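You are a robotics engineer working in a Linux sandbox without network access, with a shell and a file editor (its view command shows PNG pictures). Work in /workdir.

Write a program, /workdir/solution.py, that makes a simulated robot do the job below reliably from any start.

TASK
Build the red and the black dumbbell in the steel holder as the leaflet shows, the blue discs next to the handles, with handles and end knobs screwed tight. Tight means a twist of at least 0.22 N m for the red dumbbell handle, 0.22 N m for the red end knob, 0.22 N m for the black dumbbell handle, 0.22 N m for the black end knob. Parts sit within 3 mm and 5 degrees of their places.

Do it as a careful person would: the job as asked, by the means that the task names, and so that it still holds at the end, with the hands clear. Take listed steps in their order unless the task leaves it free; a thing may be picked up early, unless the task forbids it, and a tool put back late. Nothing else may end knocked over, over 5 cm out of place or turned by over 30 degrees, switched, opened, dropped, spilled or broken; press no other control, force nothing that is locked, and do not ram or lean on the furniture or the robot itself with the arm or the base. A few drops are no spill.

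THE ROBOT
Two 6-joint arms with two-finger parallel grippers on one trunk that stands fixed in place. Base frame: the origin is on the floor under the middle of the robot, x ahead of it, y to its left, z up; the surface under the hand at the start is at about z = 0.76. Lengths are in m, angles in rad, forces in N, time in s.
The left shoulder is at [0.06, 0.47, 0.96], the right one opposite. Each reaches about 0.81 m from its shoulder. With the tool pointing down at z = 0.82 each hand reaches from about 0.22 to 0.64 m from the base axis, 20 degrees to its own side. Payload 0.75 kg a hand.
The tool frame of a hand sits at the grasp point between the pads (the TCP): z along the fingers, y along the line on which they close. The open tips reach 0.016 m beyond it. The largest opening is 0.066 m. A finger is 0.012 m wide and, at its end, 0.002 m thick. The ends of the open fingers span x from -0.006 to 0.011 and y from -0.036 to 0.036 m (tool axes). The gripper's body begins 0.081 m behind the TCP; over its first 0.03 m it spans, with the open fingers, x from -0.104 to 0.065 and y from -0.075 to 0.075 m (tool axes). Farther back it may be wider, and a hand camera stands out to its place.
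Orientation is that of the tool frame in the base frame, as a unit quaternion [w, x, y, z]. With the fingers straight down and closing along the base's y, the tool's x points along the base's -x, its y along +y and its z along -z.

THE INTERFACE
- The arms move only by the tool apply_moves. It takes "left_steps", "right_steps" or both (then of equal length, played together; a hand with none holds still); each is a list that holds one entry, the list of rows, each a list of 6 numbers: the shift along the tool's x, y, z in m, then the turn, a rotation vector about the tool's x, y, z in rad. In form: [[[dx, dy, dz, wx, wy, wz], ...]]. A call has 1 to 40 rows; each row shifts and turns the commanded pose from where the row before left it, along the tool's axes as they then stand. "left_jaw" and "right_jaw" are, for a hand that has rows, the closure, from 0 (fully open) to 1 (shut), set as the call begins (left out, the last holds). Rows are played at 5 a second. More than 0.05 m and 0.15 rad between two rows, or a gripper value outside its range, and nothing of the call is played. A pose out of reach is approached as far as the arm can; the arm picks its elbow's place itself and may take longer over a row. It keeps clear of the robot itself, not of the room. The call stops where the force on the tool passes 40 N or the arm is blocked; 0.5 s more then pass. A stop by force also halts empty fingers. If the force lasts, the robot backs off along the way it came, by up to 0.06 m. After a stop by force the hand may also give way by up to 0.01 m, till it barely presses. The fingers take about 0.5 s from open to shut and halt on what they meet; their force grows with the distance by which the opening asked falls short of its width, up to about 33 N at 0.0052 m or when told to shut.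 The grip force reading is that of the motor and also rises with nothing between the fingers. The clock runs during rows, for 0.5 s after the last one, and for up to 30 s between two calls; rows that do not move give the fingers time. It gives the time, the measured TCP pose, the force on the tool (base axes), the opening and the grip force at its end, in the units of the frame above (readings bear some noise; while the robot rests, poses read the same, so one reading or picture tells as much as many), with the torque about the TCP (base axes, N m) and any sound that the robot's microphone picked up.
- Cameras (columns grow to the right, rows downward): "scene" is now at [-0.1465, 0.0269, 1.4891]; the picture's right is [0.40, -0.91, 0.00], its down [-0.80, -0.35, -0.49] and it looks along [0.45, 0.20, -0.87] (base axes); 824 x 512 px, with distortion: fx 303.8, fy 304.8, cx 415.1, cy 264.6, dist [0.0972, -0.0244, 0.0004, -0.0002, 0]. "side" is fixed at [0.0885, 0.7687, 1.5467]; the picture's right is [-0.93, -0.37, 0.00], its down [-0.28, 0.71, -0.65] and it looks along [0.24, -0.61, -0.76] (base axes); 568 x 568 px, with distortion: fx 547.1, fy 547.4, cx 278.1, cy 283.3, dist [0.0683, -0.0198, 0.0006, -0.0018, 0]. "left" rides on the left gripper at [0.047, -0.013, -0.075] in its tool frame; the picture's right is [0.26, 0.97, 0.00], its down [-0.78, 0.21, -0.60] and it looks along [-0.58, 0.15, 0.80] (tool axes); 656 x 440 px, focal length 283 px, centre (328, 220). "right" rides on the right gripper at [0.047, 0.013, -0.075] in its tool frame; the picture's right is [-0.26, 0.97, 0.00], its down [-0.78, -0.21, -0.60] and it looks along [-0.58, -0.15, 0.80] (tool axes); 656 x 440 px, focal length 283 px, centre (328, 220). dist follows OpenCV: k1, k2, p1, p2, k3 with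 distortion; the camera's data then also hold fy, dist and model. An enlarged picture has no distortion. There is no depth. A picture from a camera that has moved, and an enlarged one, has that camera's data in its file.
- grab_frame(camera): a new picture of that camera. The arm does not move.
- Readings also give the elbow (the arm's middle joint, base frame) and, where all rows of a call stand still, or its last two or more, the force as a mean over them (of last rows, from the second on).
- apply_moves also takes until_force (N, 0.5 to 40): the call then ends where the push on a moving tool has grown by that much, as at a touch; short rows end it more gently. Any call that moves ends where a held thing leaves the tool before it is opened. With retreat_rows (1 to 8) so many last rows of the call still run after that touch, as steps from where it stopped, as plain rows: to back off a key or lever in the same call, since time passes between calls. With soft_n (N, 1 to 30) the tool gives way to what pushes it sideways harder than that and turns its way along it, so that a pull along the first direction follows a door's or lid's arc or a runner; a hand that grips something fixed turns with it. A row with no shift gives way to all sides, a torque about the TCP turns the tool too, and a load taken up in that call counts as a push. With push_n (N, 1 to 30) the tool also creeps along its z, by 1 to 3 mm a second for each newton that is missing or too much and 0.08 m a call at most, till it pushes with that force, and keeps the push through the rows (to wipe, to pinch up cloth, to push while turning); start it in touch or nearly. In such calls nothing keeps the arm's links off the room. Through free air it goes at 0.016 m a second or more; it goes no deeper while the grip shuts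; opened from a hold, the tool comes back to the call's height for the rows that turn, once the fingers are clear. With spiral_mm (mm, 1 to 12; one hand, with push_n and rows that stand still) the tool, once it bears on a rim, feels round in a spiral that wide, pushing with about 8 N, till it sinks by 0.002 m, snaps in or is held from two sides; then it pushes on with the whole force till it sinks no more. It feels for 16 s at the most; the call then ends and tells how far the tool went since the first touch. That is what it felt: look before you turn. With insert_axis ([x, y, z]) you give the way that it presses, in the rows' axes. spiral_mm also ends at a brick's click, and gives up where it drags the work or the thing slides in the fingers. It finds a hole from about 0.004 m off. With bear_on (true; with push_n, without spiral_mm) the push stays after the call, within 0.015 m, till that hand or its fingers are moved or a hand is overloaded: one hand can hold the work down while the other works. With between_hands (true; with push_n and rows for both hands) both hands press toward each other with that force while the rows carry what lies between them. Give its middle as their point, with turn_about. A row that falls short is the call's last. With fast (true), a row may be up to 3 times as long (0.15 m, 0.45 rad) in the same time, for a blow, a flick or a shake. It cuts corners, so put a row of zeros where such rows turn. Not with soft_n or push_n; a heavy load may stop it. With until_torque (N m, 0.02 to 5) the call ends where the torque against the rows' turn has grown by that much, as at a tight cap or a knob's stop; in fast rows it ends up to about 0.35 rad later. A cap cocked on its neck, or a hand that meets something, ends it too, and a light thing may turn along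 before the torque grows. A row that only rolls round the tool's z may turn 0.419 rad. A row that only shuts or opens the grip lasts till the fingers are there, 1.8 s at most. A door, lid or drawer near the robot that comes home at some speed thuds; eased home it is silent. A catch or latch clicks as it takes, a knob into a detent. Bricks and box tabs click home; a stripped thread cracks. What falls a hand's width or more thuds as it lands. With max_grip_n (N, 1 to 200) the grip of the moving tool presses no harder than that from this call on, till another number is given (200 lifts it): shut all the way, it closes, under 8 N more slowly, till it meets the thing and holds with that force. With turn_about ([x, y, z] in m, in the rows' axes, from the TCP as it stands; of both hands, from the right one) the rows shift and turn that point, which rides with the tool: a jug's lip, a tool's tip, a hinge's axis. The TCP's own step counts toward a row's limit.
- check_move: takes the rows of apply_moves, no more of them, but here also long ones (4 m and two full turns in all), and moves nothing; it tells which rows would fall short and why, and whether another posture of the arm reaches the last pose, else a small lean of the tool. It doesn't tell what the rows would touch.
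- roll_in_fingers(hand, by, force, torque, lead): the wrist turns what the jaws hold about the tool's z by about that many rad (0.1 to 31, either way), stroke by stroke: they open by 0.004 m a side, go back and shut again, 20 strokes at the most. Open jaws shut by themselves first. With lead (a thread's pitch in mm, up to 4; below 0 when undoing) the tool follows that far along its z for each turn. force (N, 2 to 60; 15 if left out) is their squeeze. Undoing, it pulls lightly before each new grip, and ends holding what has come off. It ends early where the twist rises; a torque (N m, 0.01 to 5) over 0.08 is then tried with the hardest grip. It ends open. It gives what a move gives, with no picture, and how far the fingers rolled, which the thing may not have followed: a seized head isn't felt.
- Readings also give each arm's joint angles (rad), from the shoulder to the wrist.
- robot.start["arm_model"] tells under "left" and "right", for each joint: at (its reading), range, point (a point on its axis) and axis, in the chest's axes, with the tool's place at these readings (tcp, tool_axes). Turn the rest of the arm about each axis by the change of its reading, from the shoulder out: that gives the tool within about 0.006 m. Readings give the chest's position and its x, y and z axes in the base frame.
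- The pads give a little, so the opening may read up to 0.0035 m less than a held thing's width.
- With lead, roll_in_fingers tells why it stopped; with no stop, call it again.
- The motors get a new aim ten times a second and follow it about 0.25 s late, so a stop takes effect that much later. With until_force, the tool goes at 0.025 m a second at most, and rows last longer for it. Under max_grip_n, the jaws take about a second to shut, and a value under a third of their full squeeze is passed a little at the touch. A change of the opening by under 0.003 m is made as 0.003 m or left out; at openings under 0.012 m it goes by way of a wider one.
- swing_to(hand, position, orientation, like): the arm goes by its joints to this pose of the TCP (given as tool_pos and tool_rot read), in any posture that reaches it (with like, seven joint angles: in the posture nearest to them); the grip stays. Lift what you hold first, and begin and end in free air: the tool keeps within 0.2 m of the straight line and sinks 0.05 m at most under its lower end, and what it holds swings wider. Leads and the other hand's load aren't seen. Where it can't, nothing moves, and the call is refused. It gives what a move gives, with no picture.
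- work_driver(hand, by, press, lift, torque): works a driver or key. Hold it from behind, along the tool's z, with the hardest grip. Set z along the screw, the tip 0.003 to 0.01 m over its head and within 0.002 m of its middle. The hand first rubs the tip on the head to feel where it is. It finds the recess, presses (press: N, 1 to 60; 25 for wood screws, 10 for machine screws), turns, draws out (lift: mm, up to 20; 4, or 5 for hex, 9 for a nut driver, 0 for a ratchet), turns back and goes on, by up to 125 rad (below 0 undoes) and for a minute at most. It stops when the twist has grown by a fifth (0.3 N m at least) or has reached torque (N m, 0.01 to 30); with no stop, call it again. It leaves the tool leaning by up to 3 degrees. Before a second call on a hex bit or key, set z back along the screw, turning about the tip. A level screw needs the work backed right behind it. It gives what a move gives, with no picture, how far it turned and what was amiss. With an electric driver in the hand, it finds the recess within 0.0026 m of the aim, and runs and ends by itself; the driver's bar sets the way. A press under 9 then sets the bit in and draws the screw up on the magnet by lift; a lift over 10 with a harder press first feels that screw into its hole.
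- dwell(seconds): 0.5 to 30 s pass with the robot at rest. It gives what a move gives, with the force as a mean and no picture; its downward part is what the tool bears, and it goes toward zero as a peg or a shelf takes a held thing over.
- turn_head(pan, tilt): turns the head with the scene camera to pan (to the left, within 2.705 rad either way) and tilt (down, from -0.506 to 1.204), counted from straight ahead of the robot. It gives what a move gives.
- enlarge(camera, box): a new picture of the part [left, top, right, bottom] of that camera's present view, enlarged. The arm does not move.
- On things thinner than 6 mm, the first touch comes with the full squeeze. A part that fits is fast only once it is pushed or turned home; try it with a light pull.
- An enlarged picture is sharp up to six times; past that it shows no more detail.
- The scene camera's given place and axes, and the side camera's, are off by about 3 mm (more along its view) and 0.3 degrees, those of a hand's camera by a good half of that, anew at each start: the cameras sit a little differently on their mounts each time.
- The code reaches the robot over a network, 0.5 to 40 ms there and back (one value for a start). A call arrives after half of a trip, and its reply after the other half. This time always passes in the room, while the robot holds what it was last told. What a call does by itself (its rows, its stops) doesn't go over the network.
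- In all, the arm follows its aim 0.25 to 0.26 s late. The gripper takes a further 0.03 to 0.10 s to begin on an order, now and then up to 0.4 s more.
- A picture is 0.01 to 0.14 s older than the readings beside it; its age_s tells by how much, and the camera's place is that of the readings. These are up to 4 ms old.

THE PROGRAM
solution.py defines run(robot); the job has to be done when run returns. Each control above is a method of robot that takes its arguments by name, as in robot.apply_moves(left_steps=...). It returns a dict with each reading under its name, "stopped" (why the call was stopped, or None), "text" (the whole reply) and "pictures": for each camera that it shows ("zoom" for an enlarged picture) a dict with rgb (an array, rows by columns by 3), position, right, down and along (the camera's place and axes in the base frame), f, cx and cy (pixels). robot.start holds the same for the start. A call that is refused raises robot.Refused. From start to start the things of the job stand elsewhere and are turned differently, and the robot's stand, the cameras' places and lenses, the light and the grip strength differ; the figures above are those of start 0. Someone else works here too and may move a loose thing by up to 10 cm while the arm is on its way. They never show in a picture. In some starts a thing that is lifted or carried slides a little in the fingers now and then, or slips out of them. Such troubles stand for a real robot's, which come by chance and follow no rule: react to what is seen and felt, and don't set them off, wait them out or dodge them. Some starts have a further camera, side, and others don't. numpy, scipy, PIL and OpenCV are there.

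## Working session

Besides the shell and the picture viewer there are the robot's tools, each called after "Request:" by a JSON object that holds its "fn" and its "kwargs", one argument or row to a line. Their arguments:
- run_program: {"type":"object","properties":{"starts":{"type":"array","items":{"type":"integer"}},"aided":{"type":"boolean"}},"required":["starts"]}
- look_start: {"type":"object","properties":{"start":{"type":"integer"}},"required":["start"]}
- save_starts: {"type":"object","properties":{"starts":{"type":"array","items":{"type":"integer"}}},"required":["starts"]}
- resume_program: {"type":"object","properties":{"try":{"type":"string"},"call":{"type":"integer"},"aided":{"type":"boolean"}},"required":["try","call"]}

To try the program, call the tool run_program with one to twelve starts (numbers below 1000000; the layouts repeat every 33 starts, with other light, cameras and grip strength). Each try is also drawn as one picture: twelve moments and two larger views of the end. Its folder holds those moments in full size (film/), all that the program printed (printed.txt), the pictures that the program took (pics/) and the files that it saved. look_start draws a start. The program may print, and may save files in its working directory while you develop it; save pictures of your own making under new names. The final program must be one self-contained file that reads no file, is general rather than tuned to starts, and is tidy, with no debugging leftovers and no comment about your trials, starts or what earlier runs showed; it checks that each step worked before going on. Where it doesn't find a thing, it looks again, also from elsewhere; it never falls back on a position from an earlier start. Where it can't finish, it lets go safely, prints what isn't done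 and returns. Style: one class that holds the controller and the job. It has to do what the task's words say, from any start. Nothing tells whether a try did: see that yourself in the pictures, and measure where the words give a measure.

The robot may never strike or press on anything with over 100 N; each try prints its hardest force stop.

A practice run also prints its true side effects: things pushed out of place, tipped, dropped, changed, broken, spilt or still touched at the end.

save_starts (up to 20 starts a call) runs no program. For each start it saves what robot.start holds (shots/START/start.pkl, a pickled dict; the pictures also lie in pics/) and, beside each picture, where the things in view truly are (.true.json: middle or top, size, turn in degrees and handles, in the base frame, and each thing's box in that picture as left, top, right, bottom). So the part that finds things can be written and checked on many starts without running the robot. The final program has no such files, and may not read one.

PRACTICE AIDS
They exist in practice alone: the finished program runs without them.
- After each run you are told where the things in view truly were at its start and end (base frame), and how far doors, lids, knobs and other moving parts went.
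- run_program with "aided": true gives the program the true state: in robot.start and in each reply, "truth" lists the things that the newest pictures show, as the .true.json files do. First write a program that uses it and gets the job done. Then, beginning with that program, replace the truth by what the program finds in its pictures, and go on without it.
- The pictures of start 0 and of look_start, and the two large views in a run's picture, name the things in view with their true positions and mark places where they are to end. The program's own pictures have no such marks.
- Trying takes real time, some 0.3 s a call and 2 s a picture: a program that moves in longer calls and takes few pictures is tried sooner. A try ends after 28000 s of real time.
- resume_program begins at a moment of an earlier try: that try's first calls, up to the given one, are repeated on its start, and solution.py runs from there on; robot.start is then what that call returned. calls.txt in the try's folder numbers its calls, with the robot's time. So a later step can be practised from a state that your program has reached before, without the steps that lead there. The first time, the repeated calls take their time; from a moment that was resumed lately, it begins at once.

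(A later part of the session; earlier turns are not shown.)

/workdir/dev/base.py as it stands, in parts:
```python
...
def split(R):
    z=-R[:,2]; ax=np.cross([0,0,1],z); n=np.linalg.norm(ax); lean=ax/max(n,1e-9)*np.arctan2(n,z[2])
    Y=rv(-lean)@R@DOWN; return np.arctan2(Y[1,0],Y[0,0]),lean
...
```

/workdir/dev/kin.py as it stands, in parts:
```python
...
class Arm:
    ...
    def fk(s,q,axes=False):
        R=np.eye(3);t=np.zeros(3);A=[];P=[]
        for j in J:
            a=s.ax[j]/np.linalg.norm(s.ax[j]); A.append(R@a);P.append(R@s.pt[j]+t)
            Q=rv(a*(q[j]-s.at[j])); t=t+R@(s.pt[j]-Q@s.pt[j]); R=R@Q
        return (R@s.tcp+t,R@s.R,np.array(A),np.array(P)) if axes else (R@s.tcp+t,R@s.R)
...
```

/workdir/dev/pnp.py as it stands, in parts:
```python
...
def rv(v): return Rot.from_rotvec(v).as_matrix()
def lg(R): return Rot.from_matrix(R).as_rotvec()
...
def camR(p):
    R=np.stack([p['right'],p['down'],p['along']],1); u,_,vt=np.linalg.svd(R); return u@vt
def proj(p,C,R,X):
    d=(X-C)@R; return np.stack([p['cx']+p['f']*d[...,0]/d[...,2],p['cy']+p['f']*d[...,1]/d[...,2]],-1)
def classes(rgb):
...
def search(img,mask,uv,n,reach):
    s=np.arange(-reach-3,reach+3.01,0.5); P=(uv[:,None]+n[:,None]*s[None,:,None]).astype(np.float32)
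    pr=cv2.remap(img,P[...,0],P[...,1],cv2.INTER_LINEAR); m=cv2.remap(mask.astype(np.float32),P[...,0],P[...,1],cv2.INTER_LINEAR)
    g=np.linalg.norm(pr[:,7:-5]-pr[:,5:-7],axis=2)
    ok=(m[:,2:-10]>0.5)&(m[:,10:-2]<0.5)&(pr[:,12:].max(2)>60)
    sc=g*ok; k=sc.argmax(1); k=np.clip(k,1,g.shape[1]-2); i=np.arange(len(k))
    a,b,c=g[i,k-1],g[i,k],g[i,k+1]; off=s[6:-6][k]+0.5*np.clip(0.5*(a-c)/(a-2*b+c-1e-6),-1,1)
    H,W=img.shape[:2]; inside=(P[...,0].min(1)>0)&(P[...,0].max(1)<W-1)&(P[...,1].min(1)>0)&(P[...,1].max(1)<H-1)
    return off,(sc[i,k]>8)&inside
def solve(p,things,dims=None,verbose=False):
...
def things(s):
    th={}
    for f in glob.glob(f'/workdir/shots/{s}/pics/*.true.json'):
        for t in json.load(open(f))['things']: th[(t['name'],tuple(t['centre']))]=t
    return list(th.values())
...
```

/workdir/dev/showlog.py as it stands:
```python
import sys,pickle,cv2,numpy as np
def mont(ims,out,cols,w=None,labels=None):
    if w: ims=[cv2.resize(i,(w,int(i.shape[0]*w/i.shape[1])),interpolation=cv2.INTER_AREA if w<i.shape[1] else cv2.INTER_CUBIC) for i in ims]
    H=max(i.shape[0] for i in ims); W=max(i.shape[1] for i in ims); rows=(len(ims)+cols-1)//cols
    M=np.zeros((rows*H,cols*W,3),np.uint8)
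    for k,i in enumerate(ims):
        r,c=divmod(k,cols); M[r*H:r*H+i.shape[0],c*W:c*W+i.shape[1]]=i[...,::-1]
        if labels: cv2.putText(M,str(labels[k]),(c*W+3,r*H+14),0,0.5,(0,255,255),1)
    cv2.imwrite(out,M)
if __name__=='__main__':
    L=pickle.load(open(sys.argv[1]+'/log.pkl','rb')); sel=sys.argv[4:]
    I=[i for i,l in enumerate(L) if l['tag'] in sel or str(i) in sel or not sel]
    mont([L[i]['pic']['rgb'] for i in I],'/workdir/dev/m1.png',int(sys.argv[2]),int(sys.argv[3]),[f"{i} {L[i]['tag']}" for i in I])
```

```bash
cd /workdir; python3 - <<'EOF'
import re
s=open('dev/pnp.py').read()
s=s.replace("g=np.linalg.norm(pr[:,7:-5]-pr[:,5:-7],axis=2)","ch=pr-pr.mean(2,keepdims=True); g=np.linalg.norm(ch[:,7:-5]-ch[:,5:-7],axis=2)")
s=s.replace("p['cx']+p['f']","p['cx']-.5+p['f']").replace("p['cy']+p['f']","p['cy']-.5+p['f']").replace("(sc[i,k]>8)","(sc[i,k]>4)")
open('dev/pnp.py','w').write(s)
EOF
python3 dev/fit2.py runs/007_start1 1
cat > dev/fit3.py <<'EOF'
import sys; sys.path.insert(0,'/workdir/dev')
from kin import *
np.set_printoptions(precision=2,suppress=True,linewidth=200)
DD=pickle.load(open(sys.argv[1]+'/D.pkl','rb'))
for h in ('left','right'):
  D=[o for o in DD if o['h']==h]
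  for o in D:
    o['p0'],o['Rt0'],A,P=o['arm'].fk(o['q'],True)
    pts=[(P[1]+P[2])/2,(P[2]+P[4])/2,o['p0']-o['Rt0'][:,2]*0.11]; ms=[0.9,0.7,0.8]
    first=[1,3,5]
    o['tau']=np.array([sum(m*np.cross(c-P[j],[0,0,-9.81])@A[j] for c,m,f in zip(pts,ms,first) if j<=f) for j in range(6)])
    f=lambda x:((proj(o['l']['pic'],o['C']+x[:3],rv(x[3:])@o['R'],o['X'])-o['U'])*o['N']).sum(1)
    r=f(np.zeros(6)); Jx=np.stack([(f(e*1e-6)-r)/1e-6 for e in np.eye(6)],1); w=1/(1+(r/.3)**2); H=Jx.T@(Jx*w[:,None])/len(r)*30/0.2**2
    o['W']=np.linalg.cholesky(H).T; o['sd']=np.sqrt(np.diag(np.linalg.inv(H)))
    o['e']=None
  for mode in ([],['flex'],['base'],['base','flex'],['base','flex','f'],['base','flex','harm']):
    def campose(x,o):
        q=o['q'][J]
        dq=np.zeros(7); dq[J]=x[:6]+('flex' in mode)*x[12:18]*o['tau']+('harm' in mode)*(x[24:30]*np.sin(q)+x[30:36]*np.cos(q))
        p2,R2=o['arm'].fk(o['q']+dq); Dm=R2@o['Rt0'].T
        C,R=p2+Dm@(o['C0']-o['p0'])+R2@x[6:9],rv(R2@x[9:12])@Dm@o['R0']
        if 'base' in mode: c=np.array([.35,.1,.76]);B=rv(x[21:24]); C=B@(C-c)+c+x[18:21];R=B@R
        return C,R
    def res(x):
        out=[]
        for o in D:
            C,R=campose(x,o); out.append(o['W']@np.r_[C-o['C'],lg(R@o['R'].T)])
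        return np.r_[np.concatenate(out),x[:6]/.05,x[6:9]/0.002,x[9:12]/0.004,x[12:]/0.02]
    r=least_squares(res,np.zeros(36),x_scale=0.01); x=r.x
    print(h,mode,'rms %.2f'%np.sqrt(np.mean(r.fun**2)),np.degrees(x[:6]),x[6:9]*1000,np.degrees(x[9:12]),'\n     flex',np.degrees(x[12:18]),'base',x[18:21]*1000,np.degrees(x[21:24]),np.degrees(x[24:]) if 'harm' in mode else '')
    if mode==['base','flex'] and len(sys.argv)>2:
      for o in D:
        C,R=campose(x,o); Dm=o['R']@R.T; m=o['X'].mean(0); p=o['p0']
        print(o['n'],np.degrees(lg(Dm)),np.degrees(o['sd'][3:]),(o['C']+Dm@(m-C)-m)*1000, np.degrees(o['q'][J]).round())
EOF
python3 dev/fit3.py runs/007_start1
```

```text
dims [0.1  0.09 0.24 1.33 1.34 1.76 0.24 0.61] 0.17522111810412067
left [] rms 7.48 [-1.71  0.16 -0.4   4.3   0.87  2.03] [ 0.9   2.09 -5.18] [ 0.25 -0.04  0.42] 
     flex [0. 0. 0. 0. 0. 0.] base [0. 0. 0.] [0. 0. 0.] 
left ['flex'] rms 6.58 [-1.67 -1.15  0.1   4.2   0.75  2.08] [ 0.62  1.96 -2.58] [0.23 0.02 0.42] 
     flex [ 0.    0.11 -0.01  1.04  0.01 -0.04] base [0. 0. 0.] [0. 0. 0.] 
left ['base'] rms 1.83 [-1.28  0.15  0.01  4.38  0.43  1.91] [ 0.85  0.65 -3.56] [ 0.09 -0.04 -0.03] 
     flex [-0. -0. -0. -0. -0. -0.] base [2.58 3.51 3.57] [-0.24 -0.12  0.09] 
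left ['base', 'flex'] rms 1.80 [-1.28 -0.05  0.11  4.38  0.44  1.91] [ 0.83  0.7  -3.56] [ 0.1  -0.04 -0.02] 
     flex [-0.    0.01 -0.01  0.15 -0.09 -0.05] base [2.64 3.46 2.87] [-0.21 -0.07  0.09] 
left ['base', 'flex', 'f'] rms 1.80 [-1.28 -0.05  0.11  4.38  0.44  1.91] [ 0.83  0.7  -3.56] [ 0.1  -0.04 -0.02] 
     flex [-0.    0.01 -0.01  0.15 -0.09 -0.05] base [2.64 3.46 2.87] [-0.21 -0.07  0.09] 
left ['base', 'flex', 'harm'] rms 1.65 [-1.19  1.47  0.13  4.86  0.16  1.87] [ 0.91  0.7  -0.84] [ 0.09 -0.05  0.  ] 
     flex [ 0.   -0.13 -0.05 -0.51  0.67 -0.04] base [2.17 3.44 8.05] [-0.27 -0.15  0.09] [-0.11  0.35  0.2  -0.79  0.02  0.   -0.11 -0.53  0.16 -0.5  -0.12  0.  ]
right [] rms 2.36 [-0.73 -0.75  0.17  2.79 -0.13  1.45] [-0.2  -2.35  2.26] [ 0.03 -0.1   0.12] 
     flex [0. 0. 0. 0. 0. 0.] base [0. 0. 0.] [0. 0. 0.] 
right ['flex'] rms 2.01 [-0.69 -1.34  0.71  2.73 -0.06  1.49] [-0.95 -2.88  4.71] [-0.06  0.04  0.12] 
     flex [ 0.    0.03 -0.13  0.89  0.7  -0.04] base [0. 0. 0.] [0. 0. 0.] 
right ['base'] rms 1.40 [-0.68 -0.12 -0.46  2.57 -0.06  1.4 ] [-0.71 -2.76  0.77] [-0.04  0.    0.08] 
     flex [ 0.  0. -0.  0. -0.  0.] base [-1.99 -1.29  1.05] [ 0.31  0.29 -0.15] 
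right ['base', 'flex'] rms 1.36 [-0.69  0.34 -1.13  2.54 -0.05  1.38] [-0.65 -2.79 -0.32] [-0.04 -0.01  0.08] 
     flex [-0.   -0.01  0.14 -0.16 -0.71 -0.01] base [-2.24 -1.19  2.62] [ 0.49  0.2  -0.16] 
right ['base', 'flex', 'f'] rms 1.36 [-0.69  0.34 -1.13  2.54 -0.05  1.38] [-0.65 -2.79 -0.32] [-0.04 -0.01  0.08] 
     flex [-0.   -0.01  0.14 -0.16 -0.71 -0.01] base [-2.24 -1.19  2.62] [ 0.49  0.2  -0.16] 
right ['base', 'flex', 'harm'] rms 1.24 [-1.01  0.   -1.51 -0.43 -0.03  1.42] [-0.66 -2.8   0.61] [-0.04 -0.01  0.08] 
     flex [-0.   -0.06  0.27 -0.21 -0.4  -0.  ] base [-2.06 -2.83 -0.06] [ 0.18  0.34 -0.18] [ 0.2   0.48 -0.02 -0.19 -0.03 -0.02  0.42  0.21 -0.15  3.03 -0.19  0.01]
```

```bash
cd /workdir; cat > dev/t3.py <<'EOF'
import sys; sys.path.insert(0,'/workdir/dev')
from kin import *
from showlog import mont
L=pickle.load(open('runs/007_start1/log.pkl','rb')); st=pickle.load(open('shots/1/start.pkl','rb')); arm=Arm(st['arm_model']['left'])
x=np.r_[np.radians([-1.28,0.15,0.01,4.38,0.43,1.91]),np.array([0.85,0.65,-3.56])/1000,np.radians([0.09,-0.04,-0.03]),np.array([2.58,3.51,3.57])/1000,np.radians([-0.24,-0.12,0.09])]
def cam(l):
    q=np.array(l['read']['left_joint angles']); p0,R0=arm.fk(q); dq=np.zeros(7); dq[J]=x[:6]; p2,R2=arm.fk(q+dq); Dm=R2@R0.T
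    C,R=p2+Dm@(l['pic']['position']-p0)+R2@x[6:9],rv(R2@x[9:12])@Dm@camR(l['pic']); c=np.array([.35,.1,.76]);B=rv(x[15:18]); return B@(C-c)+c+x[12:15],B@R
if __name__=='__main__':
  out=[]
  for i,z in ((42,0.781),(43,0.781),(42,0.770),(43,.770)):
    C,R=cam(L[i]); a,b=np.meshgrid(np.arange(-480,480)/4000,np.arange(-240,240)/4000); Y=rv([0,0,np.radians(150)])
    P=np.stack([a,-b,0*a],-1)@Y.T+[0.352,0.156,z]; uv=proj(L[i]['pic'],C,R,P).astype(np.float32)
    im=cv2.remap(L[i]['pic']['rgb'],uv[...,0],uv[...,1],cv2.INTER_CUBIC)
    for k in range(0,960,40):
        for m in range(0,480,40): cv2.circle(im,(k,m),1,(255,0,255) if k!=480 and m!=240 else (0,255,0),-1)
    out.append(im)
  mont(out,'dev/m1.png',2)
EOF
python3 dev/t3.py
```

```text
(no output)
```

View /workdir/dev/m1.png

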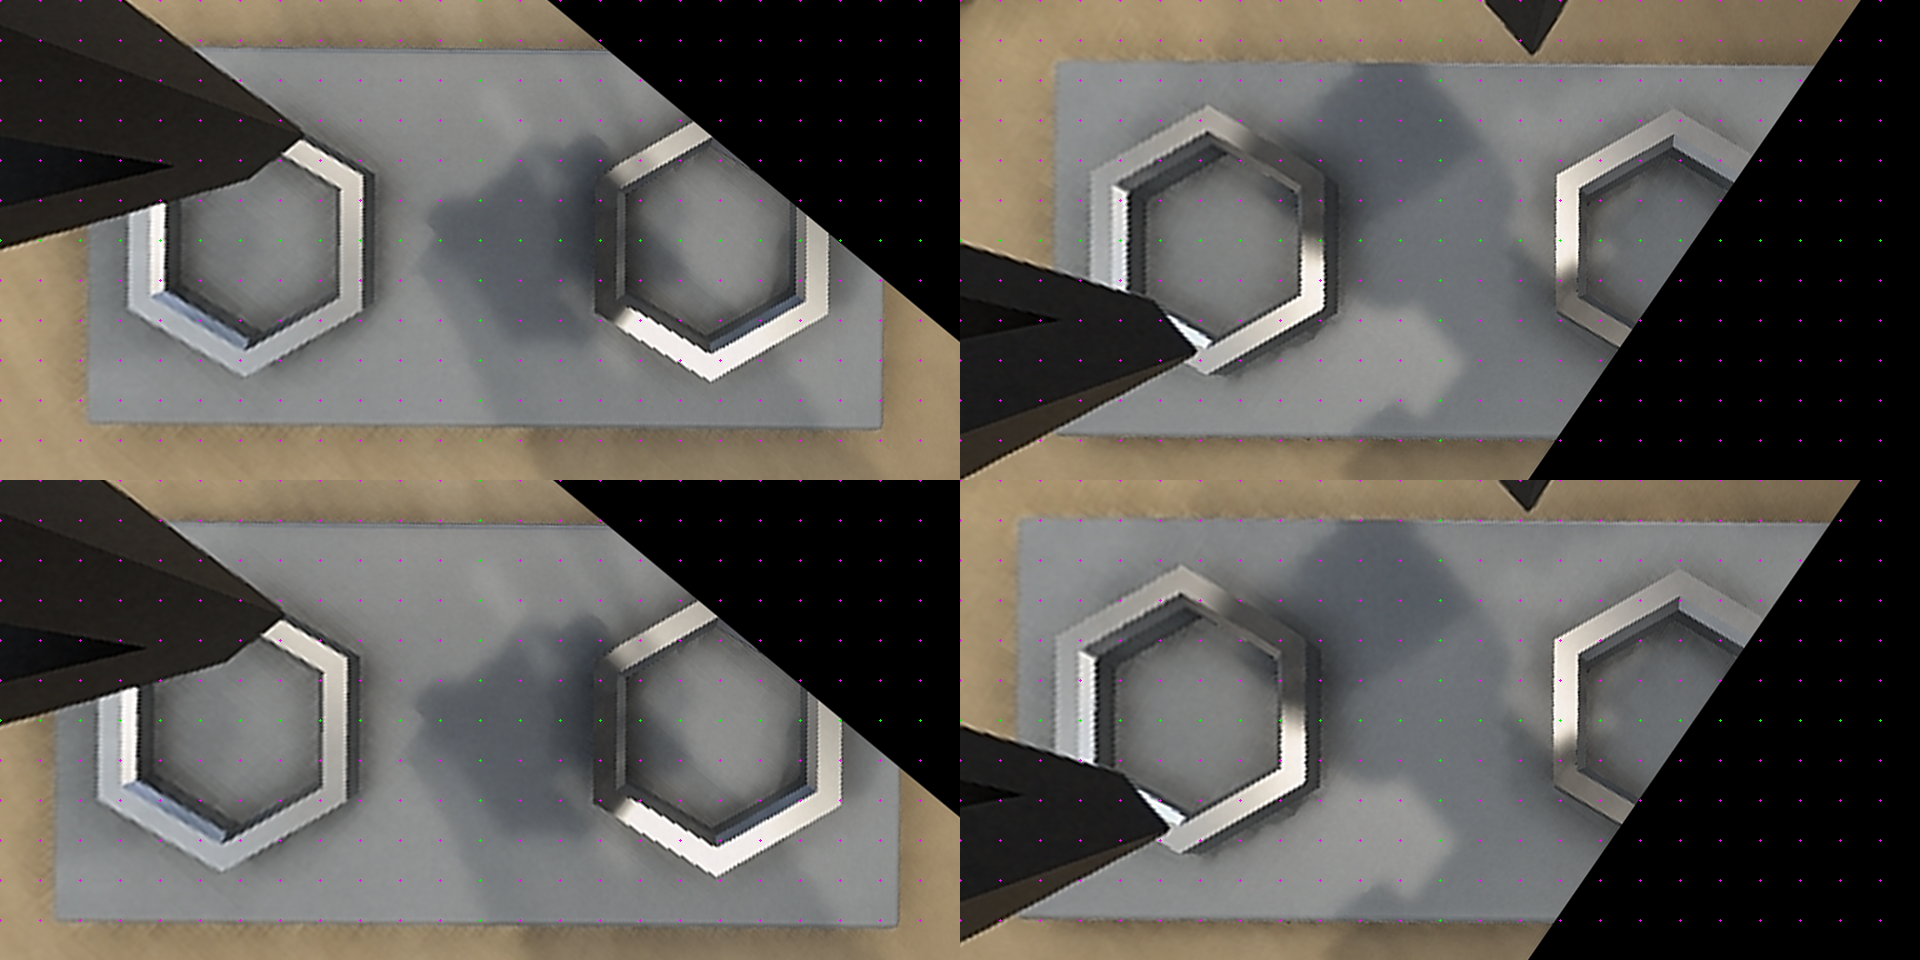

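```bash
cd /workdir
cat > dev/lib.py <<'EOF'
from types import SimpleNamespace as Rec
import cv2
import numpy as np
from scipy.optimize import least_squares
from scipy.spatial.transform import Rotation

UP = np.array([0.0, 0.0, 1.0])
DOWN = np.diag([-1.0, 1.0, -1.0])
JOINTS = [0, 1, 3, 4, 5, 6]
DEADBAND = np.radians([0.2, 0.38, 0.42, 0.12, 0.17, 0.32])
norm = np.linalg.norm

def rot(v): return cv2.Rodrigues(np.asarray(v, float))[0]
def rotvec(m): return Rotation.from_matrix(m).as_rotvec()
def wrap(a, period=2*np.pi): return (a + period/2) % period - period/2
def upright(yaw): return rot(UP*yaw) @ DOWN
def yaw_lean(m):
    z = -m[:, 2]; axis = np.cross(UP, z)
    lean = axis/max(norm(axis), 1e-9)*np.arctan2(norm(axis), z[2])
    flat = rot(-lean) @ m @ DOWN
    return np.arctan2(flat[1, 0], flat[0, 0]), lean
def square(m):
    u, _, vt = np.linalg.svd(m); return u @ vt

class Trouble(Exception): pass

class Base:
    def __init__(self, robot):
        self.robot = robot; self.reply = robot.start; self.arms = {}
        chest = np.array(robot.start['chest position'])
        for name in ('left', 'right'):
            m = robot.start['arm_model'][name]
            axes = np.array(m['axis'])[JOINTS]; pts = np.array(m['point'])[JOINTS] + chest
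            self.arms[name] = Rec(name=name, at=np.array(m['at'])[JOINTS], axes=axes/norm(axes, axis=1)[:, None], points=pts,
                tcp=np.array(m['tcp'])+chest, frame=square(np.array(m['tool_axes']).T), shoulder=pts[1], fit=np.zeros(18), slack=np.zeros(6))
    def chain(self, arm, q):
        turn, shift, axes, points = np.eye(3), np.zeros(3), [], []
        for axis, point, angle in zip(arm.axes, arm.points, q - arm.at):
            axes.append(turn @ axis); points.append(turn @ point + shift)
            step = rot(axis*angle); shift = shift + turn @ (point - step @ point); turn = turn @ step
        return turn @ arm.tcp + shift, turn @ arm.frame, np.array(axes), np.array(points)
    def bearing(self, arm, pos): return np.arctan2(pos[1]-arm.shoulder[1], pos[0]-arm.shoulder[0])
    def inverse(self, arm, pos, frame, q=None):
        if q is None:
            b = self.bearing(arm, pos); s = arm.axes[0, 2]
            q = np.array([s*b, 0.2, 1.4, 0, 1.5, -s*wrap(yaw_lean(frame)[0]-b)])
        for _ in range(40):
            p, m, axes, points = self.chain(arm, q)
            miss = np.r_[pos-p, rotvec(frame @ m.T)]
            if norm(miss) < 1e-6: return q
            jac = np.vstack([np.cross(axes, p-points).T, axes.T])
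            step = np.linalg.solve(jac.T @ jac + 1e-7*np.eye(6), jac.T @ miss)
            q = q + step*min(1, 0.4/abs(step).max())
        raise Trouble('a pose is out of reach')
    def joints(self, arm):
        w, x, y, z = self.reply[arm.name+'_tool_rot']
        return self.inverse(arm, np.array(self.reply[arm.name+'_tool_pos']), Rotation.from_quat([x, y, z, w]).as_matrix(),
                            np.array(self.reply[arm.name+'_joint angles'])[JOINTS])
    def placed(self, arm, q, fit=None):
        fit = arm.fit if fit is None else fit
        p, m = self.chain(arm, q+fit[:6])[:2]; tilt = rot(fit[9:12])
        return tilt @ (p-arm.shoulder) + arm.shoulder + fit[6:9], tilt @ m
    def pose(self, arm): return self.placed(arm, self.joints(arm))
    def joints_for(self, arm, pos, frame):
        back = rot(-arm.fit[9:12])
        return self.inverse(arm, back @ (pos-arm.shoulder-arm.fit[6:9]) + arm.shoulder, back @ frame) - arm.fit[:6]
    def rows(self, arm, start, end, step=0.03, turn=0.13):
        (p0, m0), (p1, m1) = start, end
        (y0, l0), (y1, l1) = yaw_lean(m0), yaw_lean(m1)
        b0, b1 = self.bearing(arm, p0), self.bearing(arm, p1)
        y0, y1 = b0+wrap(y0-b0), b1+wrap(y1-b1)
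        n = int(max(1, np.ceil(norm(p1-p0)/step), np.ceil((abs(y1-y0)+norm(l1-l0))/turn)))
        rows, m = [], m0
        for t in np.arange(1, n+1)/n:
            nxt = rot(l0+(l1-l0)*t) @ upright(y0+(y1-y0)*t)
            rows.append([*map(float, m.T @ (p1-p0)/n), *map(float, rotvec(m.T @ nxt))]); m = nxt
        return rows
    def send(self, arm, rows, jaw=None, **options):
        if jaw is not None: options[arm.name+'_jaw'] = jaw
        for i in range(0, len(rows), 40):
            self.reply = self.robot.apply_moves(**{arm.name+'_steps': [rows[i:i+40]]}, **options)
            self.heard()
            if self.reply['stopped']: break
        return self.reply['stopped']
    def heard(self): pass
    def go(self, arm, pos, frame, tol=None, step=0.03, tries=8, **options):
        goal = self.joints_for(arm, np.array(pos, float), frame)
        for k in range(tries):
            q = self.joints(arm); p, m = self.placed(arm, q)
            if tol and norm(p-pos) < tol and norm(rotvec(m @ frame.T)) < 0.008+tol*2: return k
            want = np.where(abs(goal-q) > 0.0005, np.sign(goal-q)*DEADBAND, arm.slack)
            rows = self.rows(arm, self.chain(arm, q+arm.slack)[:2], self.chain(arm, goal+want)[:2], step)
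            stopped = self.send(arm, rows+[[0]*6]*(tol is not None), **options)
            arm.slack = np.clip(goal+want-self.joints(arm), -DEADBAND, DEADBAND)
            if stopped: raise Trouble('the %s arm was stopped: %s' % (arm.name, stopped))
            if tol is None: return 1
        return -1
    def camera(self, arm, view, fit=None):
        fit = arm.fit if fit is None else fit
        p, m = self.placed(arm, view.q, fit)
        return p + m @ (view.mount+fit[12:15]), m @ rot(fit[15:18]) @ view.mount_axes
    def look(self, camera, box=None):
        if box is None: r = self.robot.grab_frame(camera=camera); pic = r['pictures'][camera]
        else: r = self.robot.enlarge(camera=camera, box=[int(b) for b in box]); pic = r['pictures']['zoom']
        self.truth = r.get('truth')
        view = Rec(name=camera, rgb=pic['rgb'], f=pic['f'], cx=pic['cx']-0.5, cy=pic['cy']-0.5, pos=np.array(pic['position']),
                   axes=square(np.stack([pic['right'], pic['down'], pic['along']], 1)))
        if camera in self.arms:
            arm = self.arms[camera]; view.q = self.joints(arm); p, m = self.chain(arm, view.q)[:2]
            view.mount, view.mount_axes = m.T @ (view.pos-p), m.T @ view.axes
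            view.raw=(view.pos,view.axes)
            view.pos, view.axes = self.camera(arm, view)
        return view
EOF
cat > dev/exp.py <<'EOF'
import sys,pickle,os; sys.path.insert(0,'/workdir/dev')
from lib import *
import pnp
np.set_printoptions(precision=2,suppress=True,linewidth=200)
class E(Base):
    def __init__(s,robot): super().__init__(robot); s.log=[]; s.L=s.arms['left']; s.R=s.arms['right']
    def heard(s):
        x=[l for l in s.reply['text'].split('\n') if not l.startswith(('left_','right_','chest','head','clock','left joints','right joints'))]
        if x: print('   >>',x)
    def shot(s,cam,tag='',box=None):
        v=s.look(cam,box); s.log.append(dict(tag=tag,cam=cam,view=v,pic=dict(rgb=v.rgb),truth=s.truth,fit={k:a.fit.copy() for k,a in s.arms.items()},read={k:x for k,x in s.reply.items() if k not in('pictures','text')})); return v
    def save(s): pickle.dump(s.log,open('log.pkl','wb'))
    def thing(s,name,near=None):
        T=[t for t in s.truth if name in t['name']]
        if near is not None: T.sort(key=lambda t:norm(np.array(t['centre'])[:2]-near[:2]))
        return (T[0]['centre'],T[0]['yaw'],T[0]['tilt']) if T else None
    def calib(s,arm,spots,th):
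        obs=[]
        for x,y,z,yaw in spots:
            s.go(arm,[x,y,z],upright(yaw)); s.send(arm,[[0]*6]); v=s.shot(arm.name,'cal')
            p=dict(rgb=v.rgb,f=v.f,cx=v.cx+.5,cy=v.cy+.5,position=v.pos,right=v.axes[:,0],down=v.axes[:,1],along=v.axes[:,2])
            o=pnp.solve(p,th)
            if o: obs.append((v,p,o))
        def res(x):
            return np.r_[np.concatenate([((pnp.proj(p,*s.camera(arm,v,x),o['X'][::4])-o['U'][::4])*o['N'][::4]).sum(1)/0.7 for v,p,o in obs]),x/np.repeat([.05,.05,.004,.006,.002,.003],3)]
        arm.fit=least_squares(res,np.zeros(18),x_scale=0.01,loss='soft_l1').x
        print('fit',len(obs),repr(arm.fit.round(5).tolist()))
    def st(s,arm,tag=''):
        p,m=s.pose(arm); n=arm.name
        print(tag,'t',s.reply['clock'],'p',p*1000,'lean',np.degrees(yaw_lean(m)[1][:2]),'F',s.reply[n+'_ft_force'],'T',s.reply[n+'_torque'],'gap',s.reply[n+'_finger_gap'],s.reply[n+'_grasp_force'])
    def shift(s,arm,d,n=1,**kw):
        m=s.pose(arm)[1]; return s.send(arm,[[*map(float,m.T@np.array(d)/n),0,0,0]]*n,**kw)
EOF
cat > solution.py <<'EOF'
import sys; sys.path.insert(0,'/workdir/dev')
from exp import *
def run(robot):
    e=E(robot); L=e.L; th=pnp.things(0)
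    try:
        e.go(e.R,[0.33,-0.35,1.08],upright(0))
        e.calib(L,[(0.3,0.42,1.0,0),(0.32,0.36,1.02,-1.5),(0.3,0.38,0.9,1.3),(0.3,0.38,0.88,-0.5),(0.33,0.3,0.92,1.8),(0.33,0.1,1.03,-1.6),(0.32,0.03,0.9,-1.2),(0.33,0.02,0.92,-2.9),(0.33,0.2,1.05,1.0)],th)
        rng=np.random.default_rng(0); out=[]
        P=np.array([0.36,0.2,0.95])
        for i in range(14):
            T=P+rng.normal(size=3)*(0.04 if i%2==0 else 0.002); P2=T
            k=e.go(L,T,upright(-0.5),tol=0.0004); out.append((k,round(norm(e.pose(L)[0]-T)*1000,2)))
            if i%2==0: P=T
            else: P=np.array([0.36,0.2,0.95])
        print(out)
        e.go(L,[0.4,0.44,1.0],upright(0),tol=0.003)
        e.shot('left','fing',[180,90,300,200]); e.shot('left','fing',[360,130,480,240])
        e.shot('side','grip',[0,100,300,500]); e.shot('scene','grip',[250,0,470,200])
        e.go(L,[0.441,0.45,0.90],upright(0),tol=0.001); e.shot('left','pre'); e.st(L)
        e.go(L,[0.441,0.45,0.85],upright(0),tol=0.0005,step=0.01); e.shot('left','at'); e.st(L); e.shot('side','at',[0,200,300,500])
        e.send(L,[[0]*6]*4,jaw=1); e.st(L,'shut'); e.shot('left','shut'); print(e.thing('red dumbbell end'))
        e.go(L,[0.441,0.44,0.90],upright(0),step=0.01); e.st(L,'lift');e.shot('left','lift'); print(e.thing('red dumbbell end'))
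        e.shot('left','lift',[230,60,420,280])
    finally: e.save()
EOF
```

```text
(no output)
```

Request:
{"fn": "run_program", "kwargs": {
  "starts": [0],
  "aided": true
}}

```text
start 0: the program ran to its end; ended at 159 s after 148 calls; force stops 0; side effects: bell red end is still touched; picture: runs/008_start0/film.png
truly, at the start (base frame, m): steel dumbbell holder middle [0.366, 0.149, 0.77], turned 8.0 degrees; red dumbbell end middle [0.441, 0.45, 0.809], turned -87.0 degrees; small weight disc middle [0.277, 0.53, 0.771], turned -87.0 degrees; middle weight disc middle [0.365, -0.115, 0.773], turned -90.0 degrees; large weight disc middle [0.365, 0.358, 0.774], turned -87.0 degrees; large weight disc middle [0.285, -0.027, 0.774], turned -90.0 degrees; middle weight disc middle [0.285, -0.203, 0.773], turned -90.0 degrees; small weight disc middle [0.281, 0.442, 0.771], turned -87.0 degrees; black dumbbell end middle [0.445, -0.115, 0.809], turned -90.0 degrees; small weight disc middle [0.365, -0.203, 0.771], turned -90.0 degrees; middle weight disc middle [0.361, 0.446, 0.773], turned -87.0 degrees; large weight disc middle [0.285, 0.354, 0.774], turned -87.0 degrees; large weight disc middle [0.285, -0.115, 0.774], turned -90.0 degrees; middle weight disc middle [0.357, 0.534, 0.773], turned -87.0 degrees; small weight disc middle [0.365, -0.027, 0.771], turned -90.0 degrees; red dumbbell handle middle [0.437, 0.538, 0.86], turned -87.0 degrees
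truly, at the end (base frame, m): steel dumbbell holder middle [0.366, 0.149, 0.77], turned 8.0 degrees; red dumbbell end middle [0.439, 0.441, 0.854], turned -87.0 degrees; small weight disc middle [0.277, 0.53, 0.771], turned -87.0 degrees; middle weight disc middle [0.365, -0.115, 0.773], turned -90.0 degrees; large weight disc middle [0.365, 0.358, 0.774], turned -87.0 degrees; large weight disc middle [0.285, -0.027, 0.774], turned -90.0 degrees; middle weight disc middle [0.285, -0.203, 0.773], turned -90.0 degrees; small weight disc middle [0.281, 0.442, 0.771], turned -87.0 degrees; black dumbbell end middle [0.445, -0.115, 0.809], turned -90.0 degrees; small weight disc middle [0.365, -0.203, 0.771], turned -90.0 degrees; middle weight disc middle [0.361, 0.446, 0.773], turned -87.0 degrees; large weight disc middle [0.285, 0.354, 0.774], turned -87.0 degrees; large weight disc middle [0.285, -0.115, 0.774], turned -90.0 degrees; middle weight disc middle [0.357, 0.534, 0.773], turned -87.0 degrees; small weight disc middle [0.365, -0.027, 0.771], turned -90.0 degrees; red dumbbell handle middle [0.437, 0.538, 0.86], turned -87.0 degrees
fit 9 [0.00539, 0.00165, -0.00093, -0.01964, -0.03975, 0.04967, -0.00806, -0.00169, -0.00259, -0.00153, -0.0029, -8e-05, 0.00048, -0.00114, -0.00195, 0.00034, 0.00124, 9e-05]
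[(-1, np.float64(2.66)), (-1, np.float64(0.42)), (-1, np.float64(2.24)), (-1, np.float64(0.52)), (-1, np.float64(2.03)), (-1, np.float64(0.22)), (4, np.float64(0.4)), (-1, np.float64(1.26)), (-1, np.float64(3.57)), (6, np.float64(0.16)), (5, np.float64(0.13)), (4, np.float64(0.39)), (-1, np.float64(0.61)), (-1, np.float64(1.43))]
 t 148.6 p [440.71 450.29 899.68] lean [ 0.07 -0.14] F [1.2, -0.5, 1.0] T [-0.02, 0.06, 0.1] gap 0.066 0.1
 t 155.4 p [441.08 449.74 850.17] lean [-0.12 -0.24] F [2.8, -0.1, 1.1] T [0.05, 0.09, 0.02] gap 0.066 0.0
shut t 157.2 p [439.89 449.54 850.11] lean [0.01 0.21] F [0.2, 0.7, 1.3] T [0.06, -0.11, -0.01] gap 0.0112 33.1
([0.44, 0.45, 0.809], -87.0, 0)
lift t 159.0 p [438.42 440.54 895.25] lean [-0.18  0.77] F [-0.6, 0.8, -7.1] T [0.06, -0.03, -0.05] gap 0.0112 32.8
([0.439, 0.441, 0.854], -87.0, 0)
```

```bash
cd /workdir; python3 dev/showlog.py runs/008_start0 4 500 fing grip pre at shut lift
```

```text
(no output)
```

View /workdir/dev/m1.png

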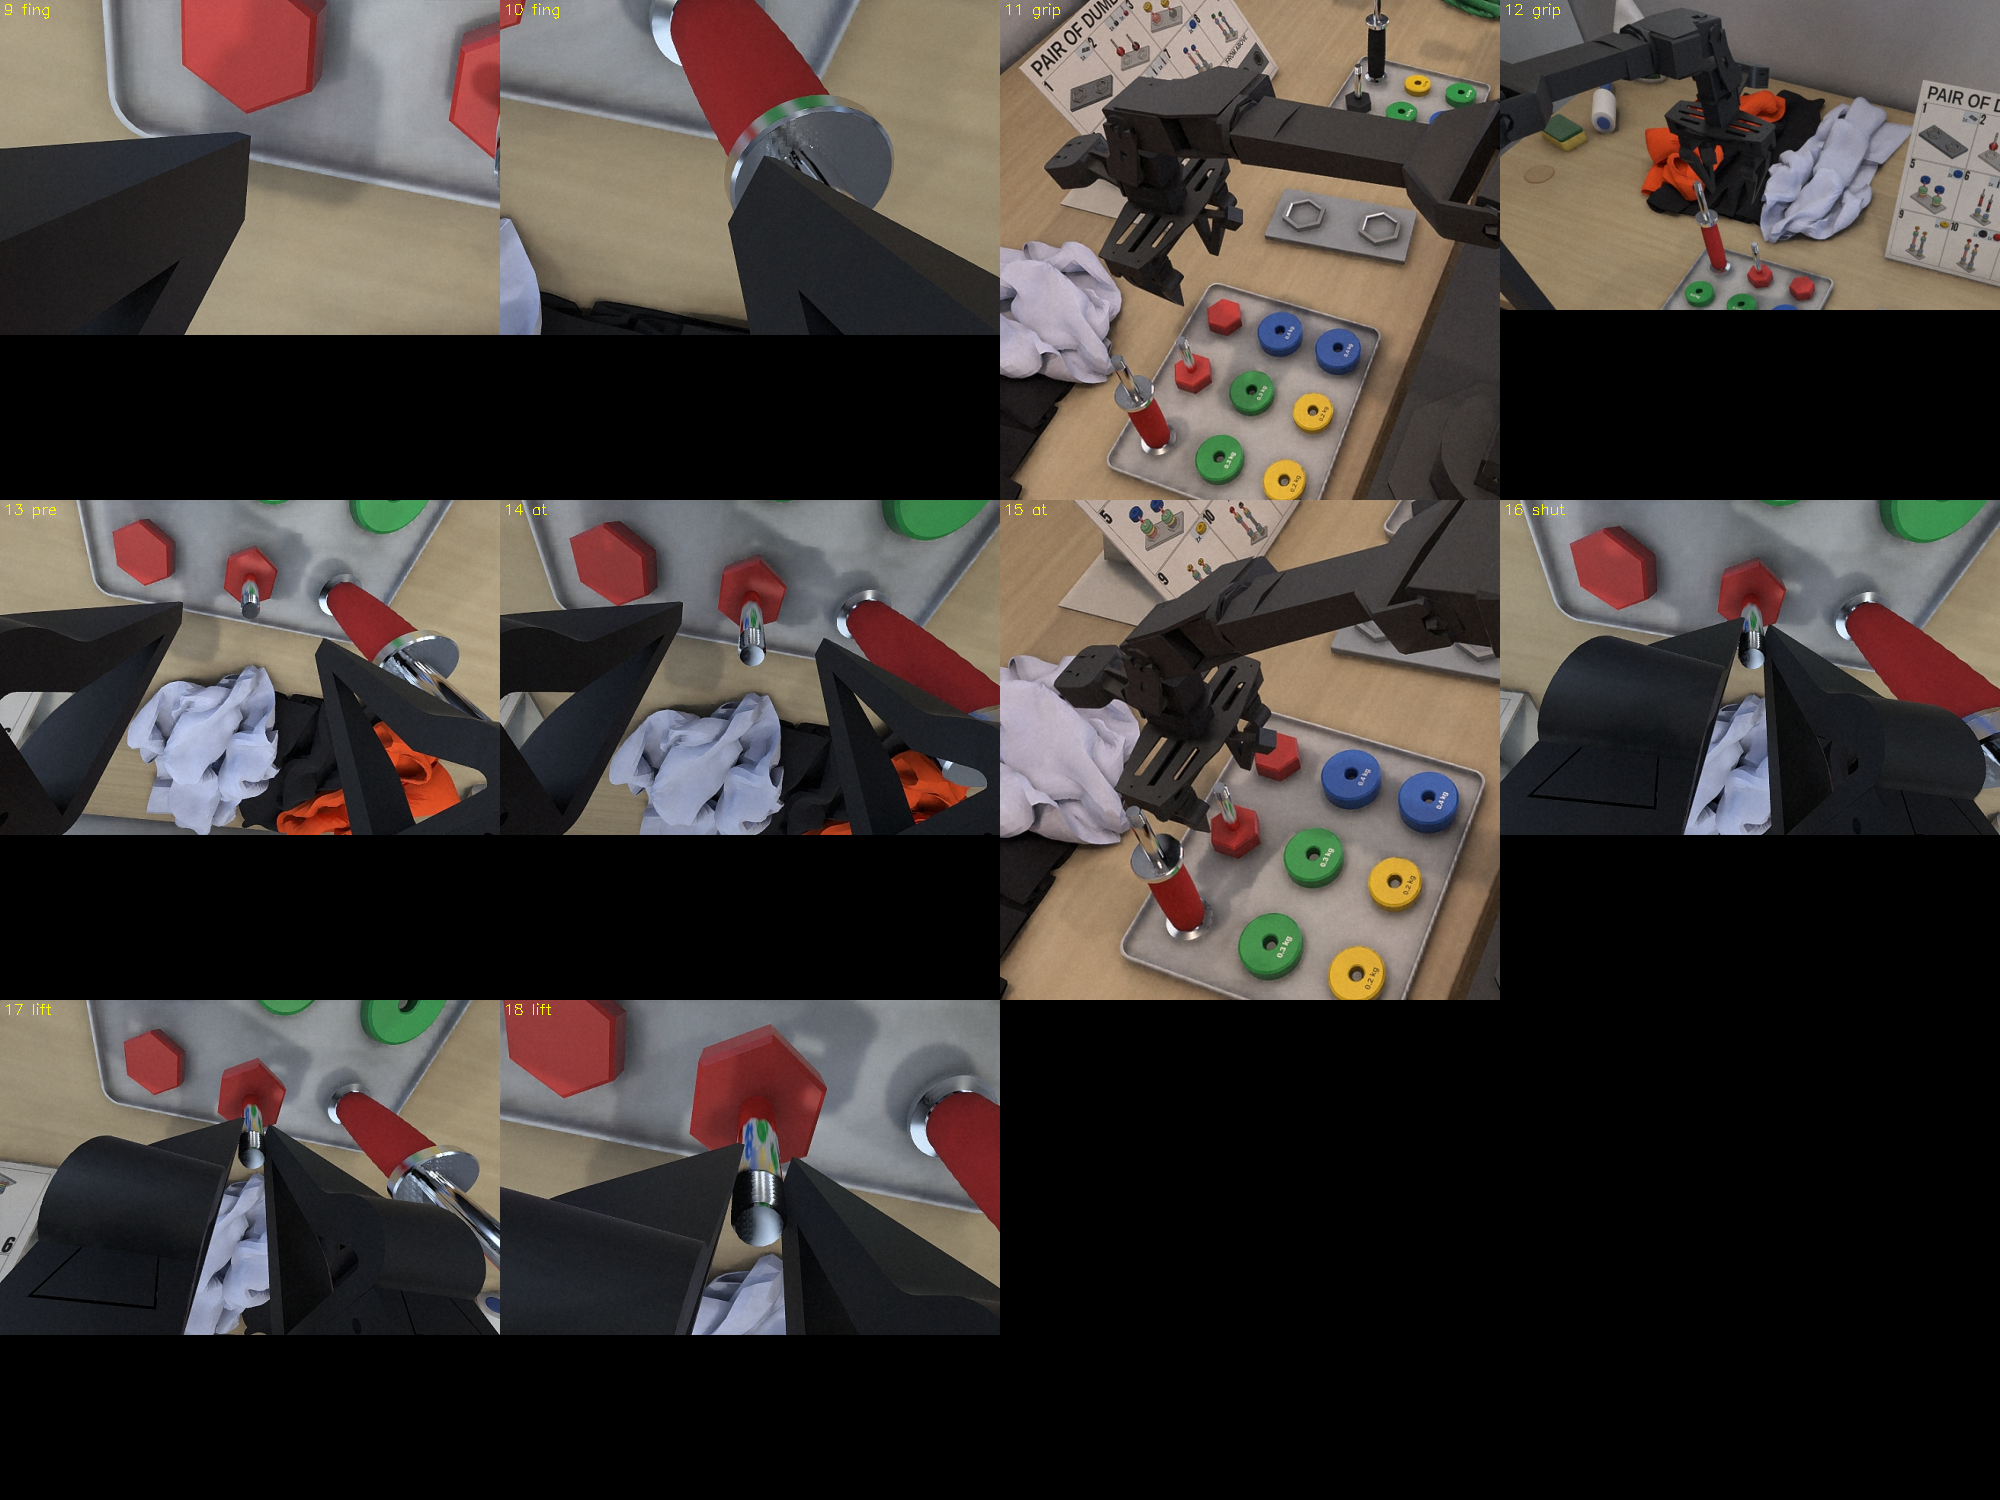

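```bash
cd /workdir; cat >> dev/exp.py <<'EOF'
FIT0=np.array([0.00539, 0.00165, -0.00093, -0.01964, -0.03975, 0.04967, -0.00806, -0.00169, -0.00259, -0.00153, -0.0029, -8e-05, 0.00048, -0.00114, -0.00195, 0.00034, 0.00124, 9e-05])
EOF
cat > solution.py <<'EOF'
import sys; sys.path.insert(0,'/workdir/dev')
from exp import *
def run(robot):
    e=E(robot); L=e.L
    e.go(e.R,[0.33,-0.35,1.08],upright(0))
    e.go(L,[0.36,0.2,0.95],upright(-0.5)); e.send(L,[[0]*6]*5)
    q0=e.joints(L); qc=q0.copy()
    def step(dq,tail=0):
        nonlocal qc
        rows=e.rows(L,e.chain(L,qc)[:2],e.chain(L,qc+dq)[:2]); qc=qc+dq; e.send(L,rows+[[0]*6]*tail); return np.degrees(e.joints(L)-q0)
    for j in (0,1,2,4):
        out=[];oth=[]
        for d in [1]*9+[0]*3+[-1]*13+[0]*3+[1]*4:
            r=step(np.eye(6)[j]*d*np.radians(0.12)); out.append(r[j])
        print(j,np.array(out))
    out=[]
    for d in (1,-1,1,-1):
        r=[step(np.eye(6)[1]*d*np.radians(1.5))[1]]
        for k in range(4): r.append(step(np.zeros(6))[1])
        print('big',np.array(r))
    for k in range(8):
        r=step(np.zeros(6)); print(r, e.reply['left_tool_pos'])
EOF
```

```text
(no output)
```

Request:
{"fn": "run_program", "kwargs": {
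  "starts": [0]
}}

```text
start 0: the program ran to its end; ended at 121 s after 159 calls; force stops 0; side effects: none; picture: runs/009_start0/film.png
truly, at the start (base frame, m): steel dumbbell holder middle [0.366, 0.149, 0.77], turned 8.0 degrees; red dumbbell end middle [0.441, 0.45, 0.809], turned -87.0 degrees; small weight disc middle [0.277, 0.53, 0.771], turned -87.0 degrees; middle weight disc middle [0.365, -0.115, 0.773], turned -90.0 degrees; large weight disc middle [0.365, 0.358, 0.774], turned -87.0 degrees; large weight disc middle [0.285, -0.027, 0.774], turned -90.0 degrees; middle weight disc middle [0.285, -0.203, 0.773], turned -90.0 degrees; small weight disc middle [0.281, 0.442, 0.771], turned -87.0 degrees; black dumbbell end middle [0.445, -0.115, 0.809], turned -90.0 degrees; small weight disc middle [0.365, -0.203, 0.771], turned -90.0 degrees; middle weight disc middle [0.361, 0.446, 0.773], turned -87.0 degrees; large weight disc middle [0.285, 0.354, 0.774], turned -87.0 degrees; large weight disc middle [0.285, -0.115, 0.774], turned -90.0 degrees; middle weight disc middle [0.357, 0.534, 0.773], turned -87.0 degrees; small weight disc middle [0.365, -0.027, 0.771], turned -90.0 degrees; red dumbbell handle middle [0.437, 0.538, 0.86], turned -87.0 degrees
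truly, at the end (base frame, m): steel dumbbell holder middle [0.366, 0.149, 0.77], turned 8.0 degrees; red dumbbell end middle [0.441, 0.45, 0.809], turned -87.0 degrees; small weight disc middle [0.277, 0.53, 0.771], turned -87.0 degrees; middle weight disc middle [0.365, -0.115, 0.773], turned -90.0 degrees; large weight disc middle [0.365, 0.358, 0.774], turned -87.0 degrees; large weight disc middle [0.285, -0.027, 0.774], turned -90.0 degrees; middle weight disc middle [0.285, -0.203, 0.773], turned -90.0 degrees; small weight disc middle [0.281, 0.442, 0.771], turned -87.0 degrees; black dumbbell end middle [0.445, -0.115, 0.809], turned -90.0 degrees; small weight disc middle [0.365, -0.203, 0.771], turned -90.0 degrees; middle weight disc middle [0.361, 0.446, 0.773], turned -87.0 degrees; large weight disc middle [0.285, 0.354, 0.774], turned -87.0 degrees; large weight disc middle [0.285, -0.115, 0.774], turned -90.0 degrees; middle weight disc middle [0.357, 0.534, 0.773], turned -87.0 degrees; small weight disc middle [0.365, -0.027, 0.771], turned -90.0 degrees; red dumbbell handle middle [0.437, 0.538, 0.86], turned -87.0 degrees
0 [-0.01  0.02  0.25  0.46  0.5   0.67  0.76  1.01  1.09  1.09  1.09  1.1   1.1   1.06  1.06  1.05  0.93  0.93  0.84  0.7   0.67  0.24  0.12 -0.03 -0.11 -0.12 -0.14 -0.14 -0.18 -0.18 -0.19 -0.19]
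1 [0.88 0.9  0.92 0.95 1.33 1.33 1.39 1.3  1.72 1.72 1.8  1.8  1.8  1.8  1.78 1.8  1.8  1.79 1.82 1.82 1.53 1.49 1.44 1.4  0.98 0.97 0.96 0.93 0.93 0.94 0.92 0.93]
2 [ 0.11  0.19  0.28  0.33  0.58  0.67  0.59  1.01  1.03  0.99  1.02  1.06  1.07  1.06  1.08  1.    0.92  0.81  0.79  0.74  0.39  0.2   0.16 -0.05 -0.11 -0.15 -0.11 -0.14 -0.17 -0.25 -0.19 -0.17]
4 [-0.47  0.16  0.27  0.26 -0.04  0.31  0.29  0.26  0.93  0.93  0.93  0.94  0.93  0.4   0.38  0.36  0.36 -0.01 -0.03 -0.04 -0.06 -0.63 -0.66 -0.6  -0.6  -0.6  -0.6  -0.6  -0.68 -0.68 -0.68 -0.68]
big [1.93 2.01 2.06 2.06 2.06]
big [1.93 1.9  1.88 1.88 1.79]
big [1.98 2.13 2.16 2.17 2.17]
big [1.83 1.74 1.74 1.73 1.72]
[ 0.18  1.72 -0.08  0.03 -0.36 -0.08] [0.3586, 0.1995, 0.9395]
[ 0.2   1.65  0.   -0.03 -0.47 -0.04] [0.3586, 0.1995, 0.9396]
[ 0.2   1.65  0.   -0.03 -0.47 -0.04] [0.3586, 0.1995, 0.9396]
[ 0.2   1.64 -0.01 -0.03 -0.45 -0.04] [0.3586, 0.1995, 0.9397]
[ 0.2   1.64 -0.02 -0.03 -0.43 -0.04] [0.3586, 0.1995, 0.9398]
[ 0.2   1.64 -0.02 -0.03 -0.43 -0.04] [0.3586, 0.1995, 0.9398]
[ 0.2   1.63 -0.03 -0.03 -0.42 -0.04] [0.3586, 0.1995, 0.9399]
[ 0.18  1.61  0.01 -0.03 -0.44 -0.06] [0.3586, 0.1997, 0.9398]
```

```bash
cd /workdir; cat > solution.py <<'EOF'
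import sys; sys.path.insert(0,'/workdir/dev')
from exp import *
def run(robot):
    e=E(robot); L=e.L
    e.go(e.R,[0.33,-0.35,1.08],upright(0))
    for P in ([0.36,0.2,0.88],[0.42,0.13,1.04]):
      for name,beta,n,tail in (('A',[1,-1.8,-1.8,0.8,3.6,1],2,1),('B',[1,-1.8,-1.8,0.8,3.6,1],5,1),('C',[.7,-1.4,-1.3,0.5,1.5,0],1,1)):
        P=np.array(P); e.go(L,P+[0,0,.02],upright(-0.5)); e.go(L,P,upright(-0.5)); beta=np.radians(beta)
        goal=e.joints_for(L,P,upright(-0.5)); qc=e.joints(L)+L.slack; out=[]
        for k in range(8):
            q=e.joints(L); qn=qc+(goal-q)*(1 if k<2 else 0.7) if k else goal-np.sign(beta)*DEADBAND
            a,b,c=[e.chain(L,x)[:2] for x in (qc,qn+beta,qn)]
            r2=e.rows(L,b,c,step=norm(b[0]-c[0])/n+1e-6)
            e.send(L,e.rows(L,a,b)+[[0]*6]+r2+[[0]*6]*tail); qc=qn
            d=(e.pose(L)[0]-P)*1000; out.append('%.1f/%.1f'%(norm(d[:2]),d[2]))
        e.send(L,[[0]*6]*5); d=(e.pose(L)[0]-P)*1000
        print(name,out,'later %.1f/%.1f'%(norm(d[:2]),d[2]),np.degrees(yaw_lean(e.pose(L)[1])[1])); L.slack=np.clip(qc-e.joints(L),-DEADBAND,DEADBAND)
        out=[]
        for k in range(6): e.shift(L,[0,0,-0.003]); out.append((e.pose(L)[0]-P)*1000)
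        print(np.array(out).T.round(1).tolist())
EOF
```

```text
(no output)
```

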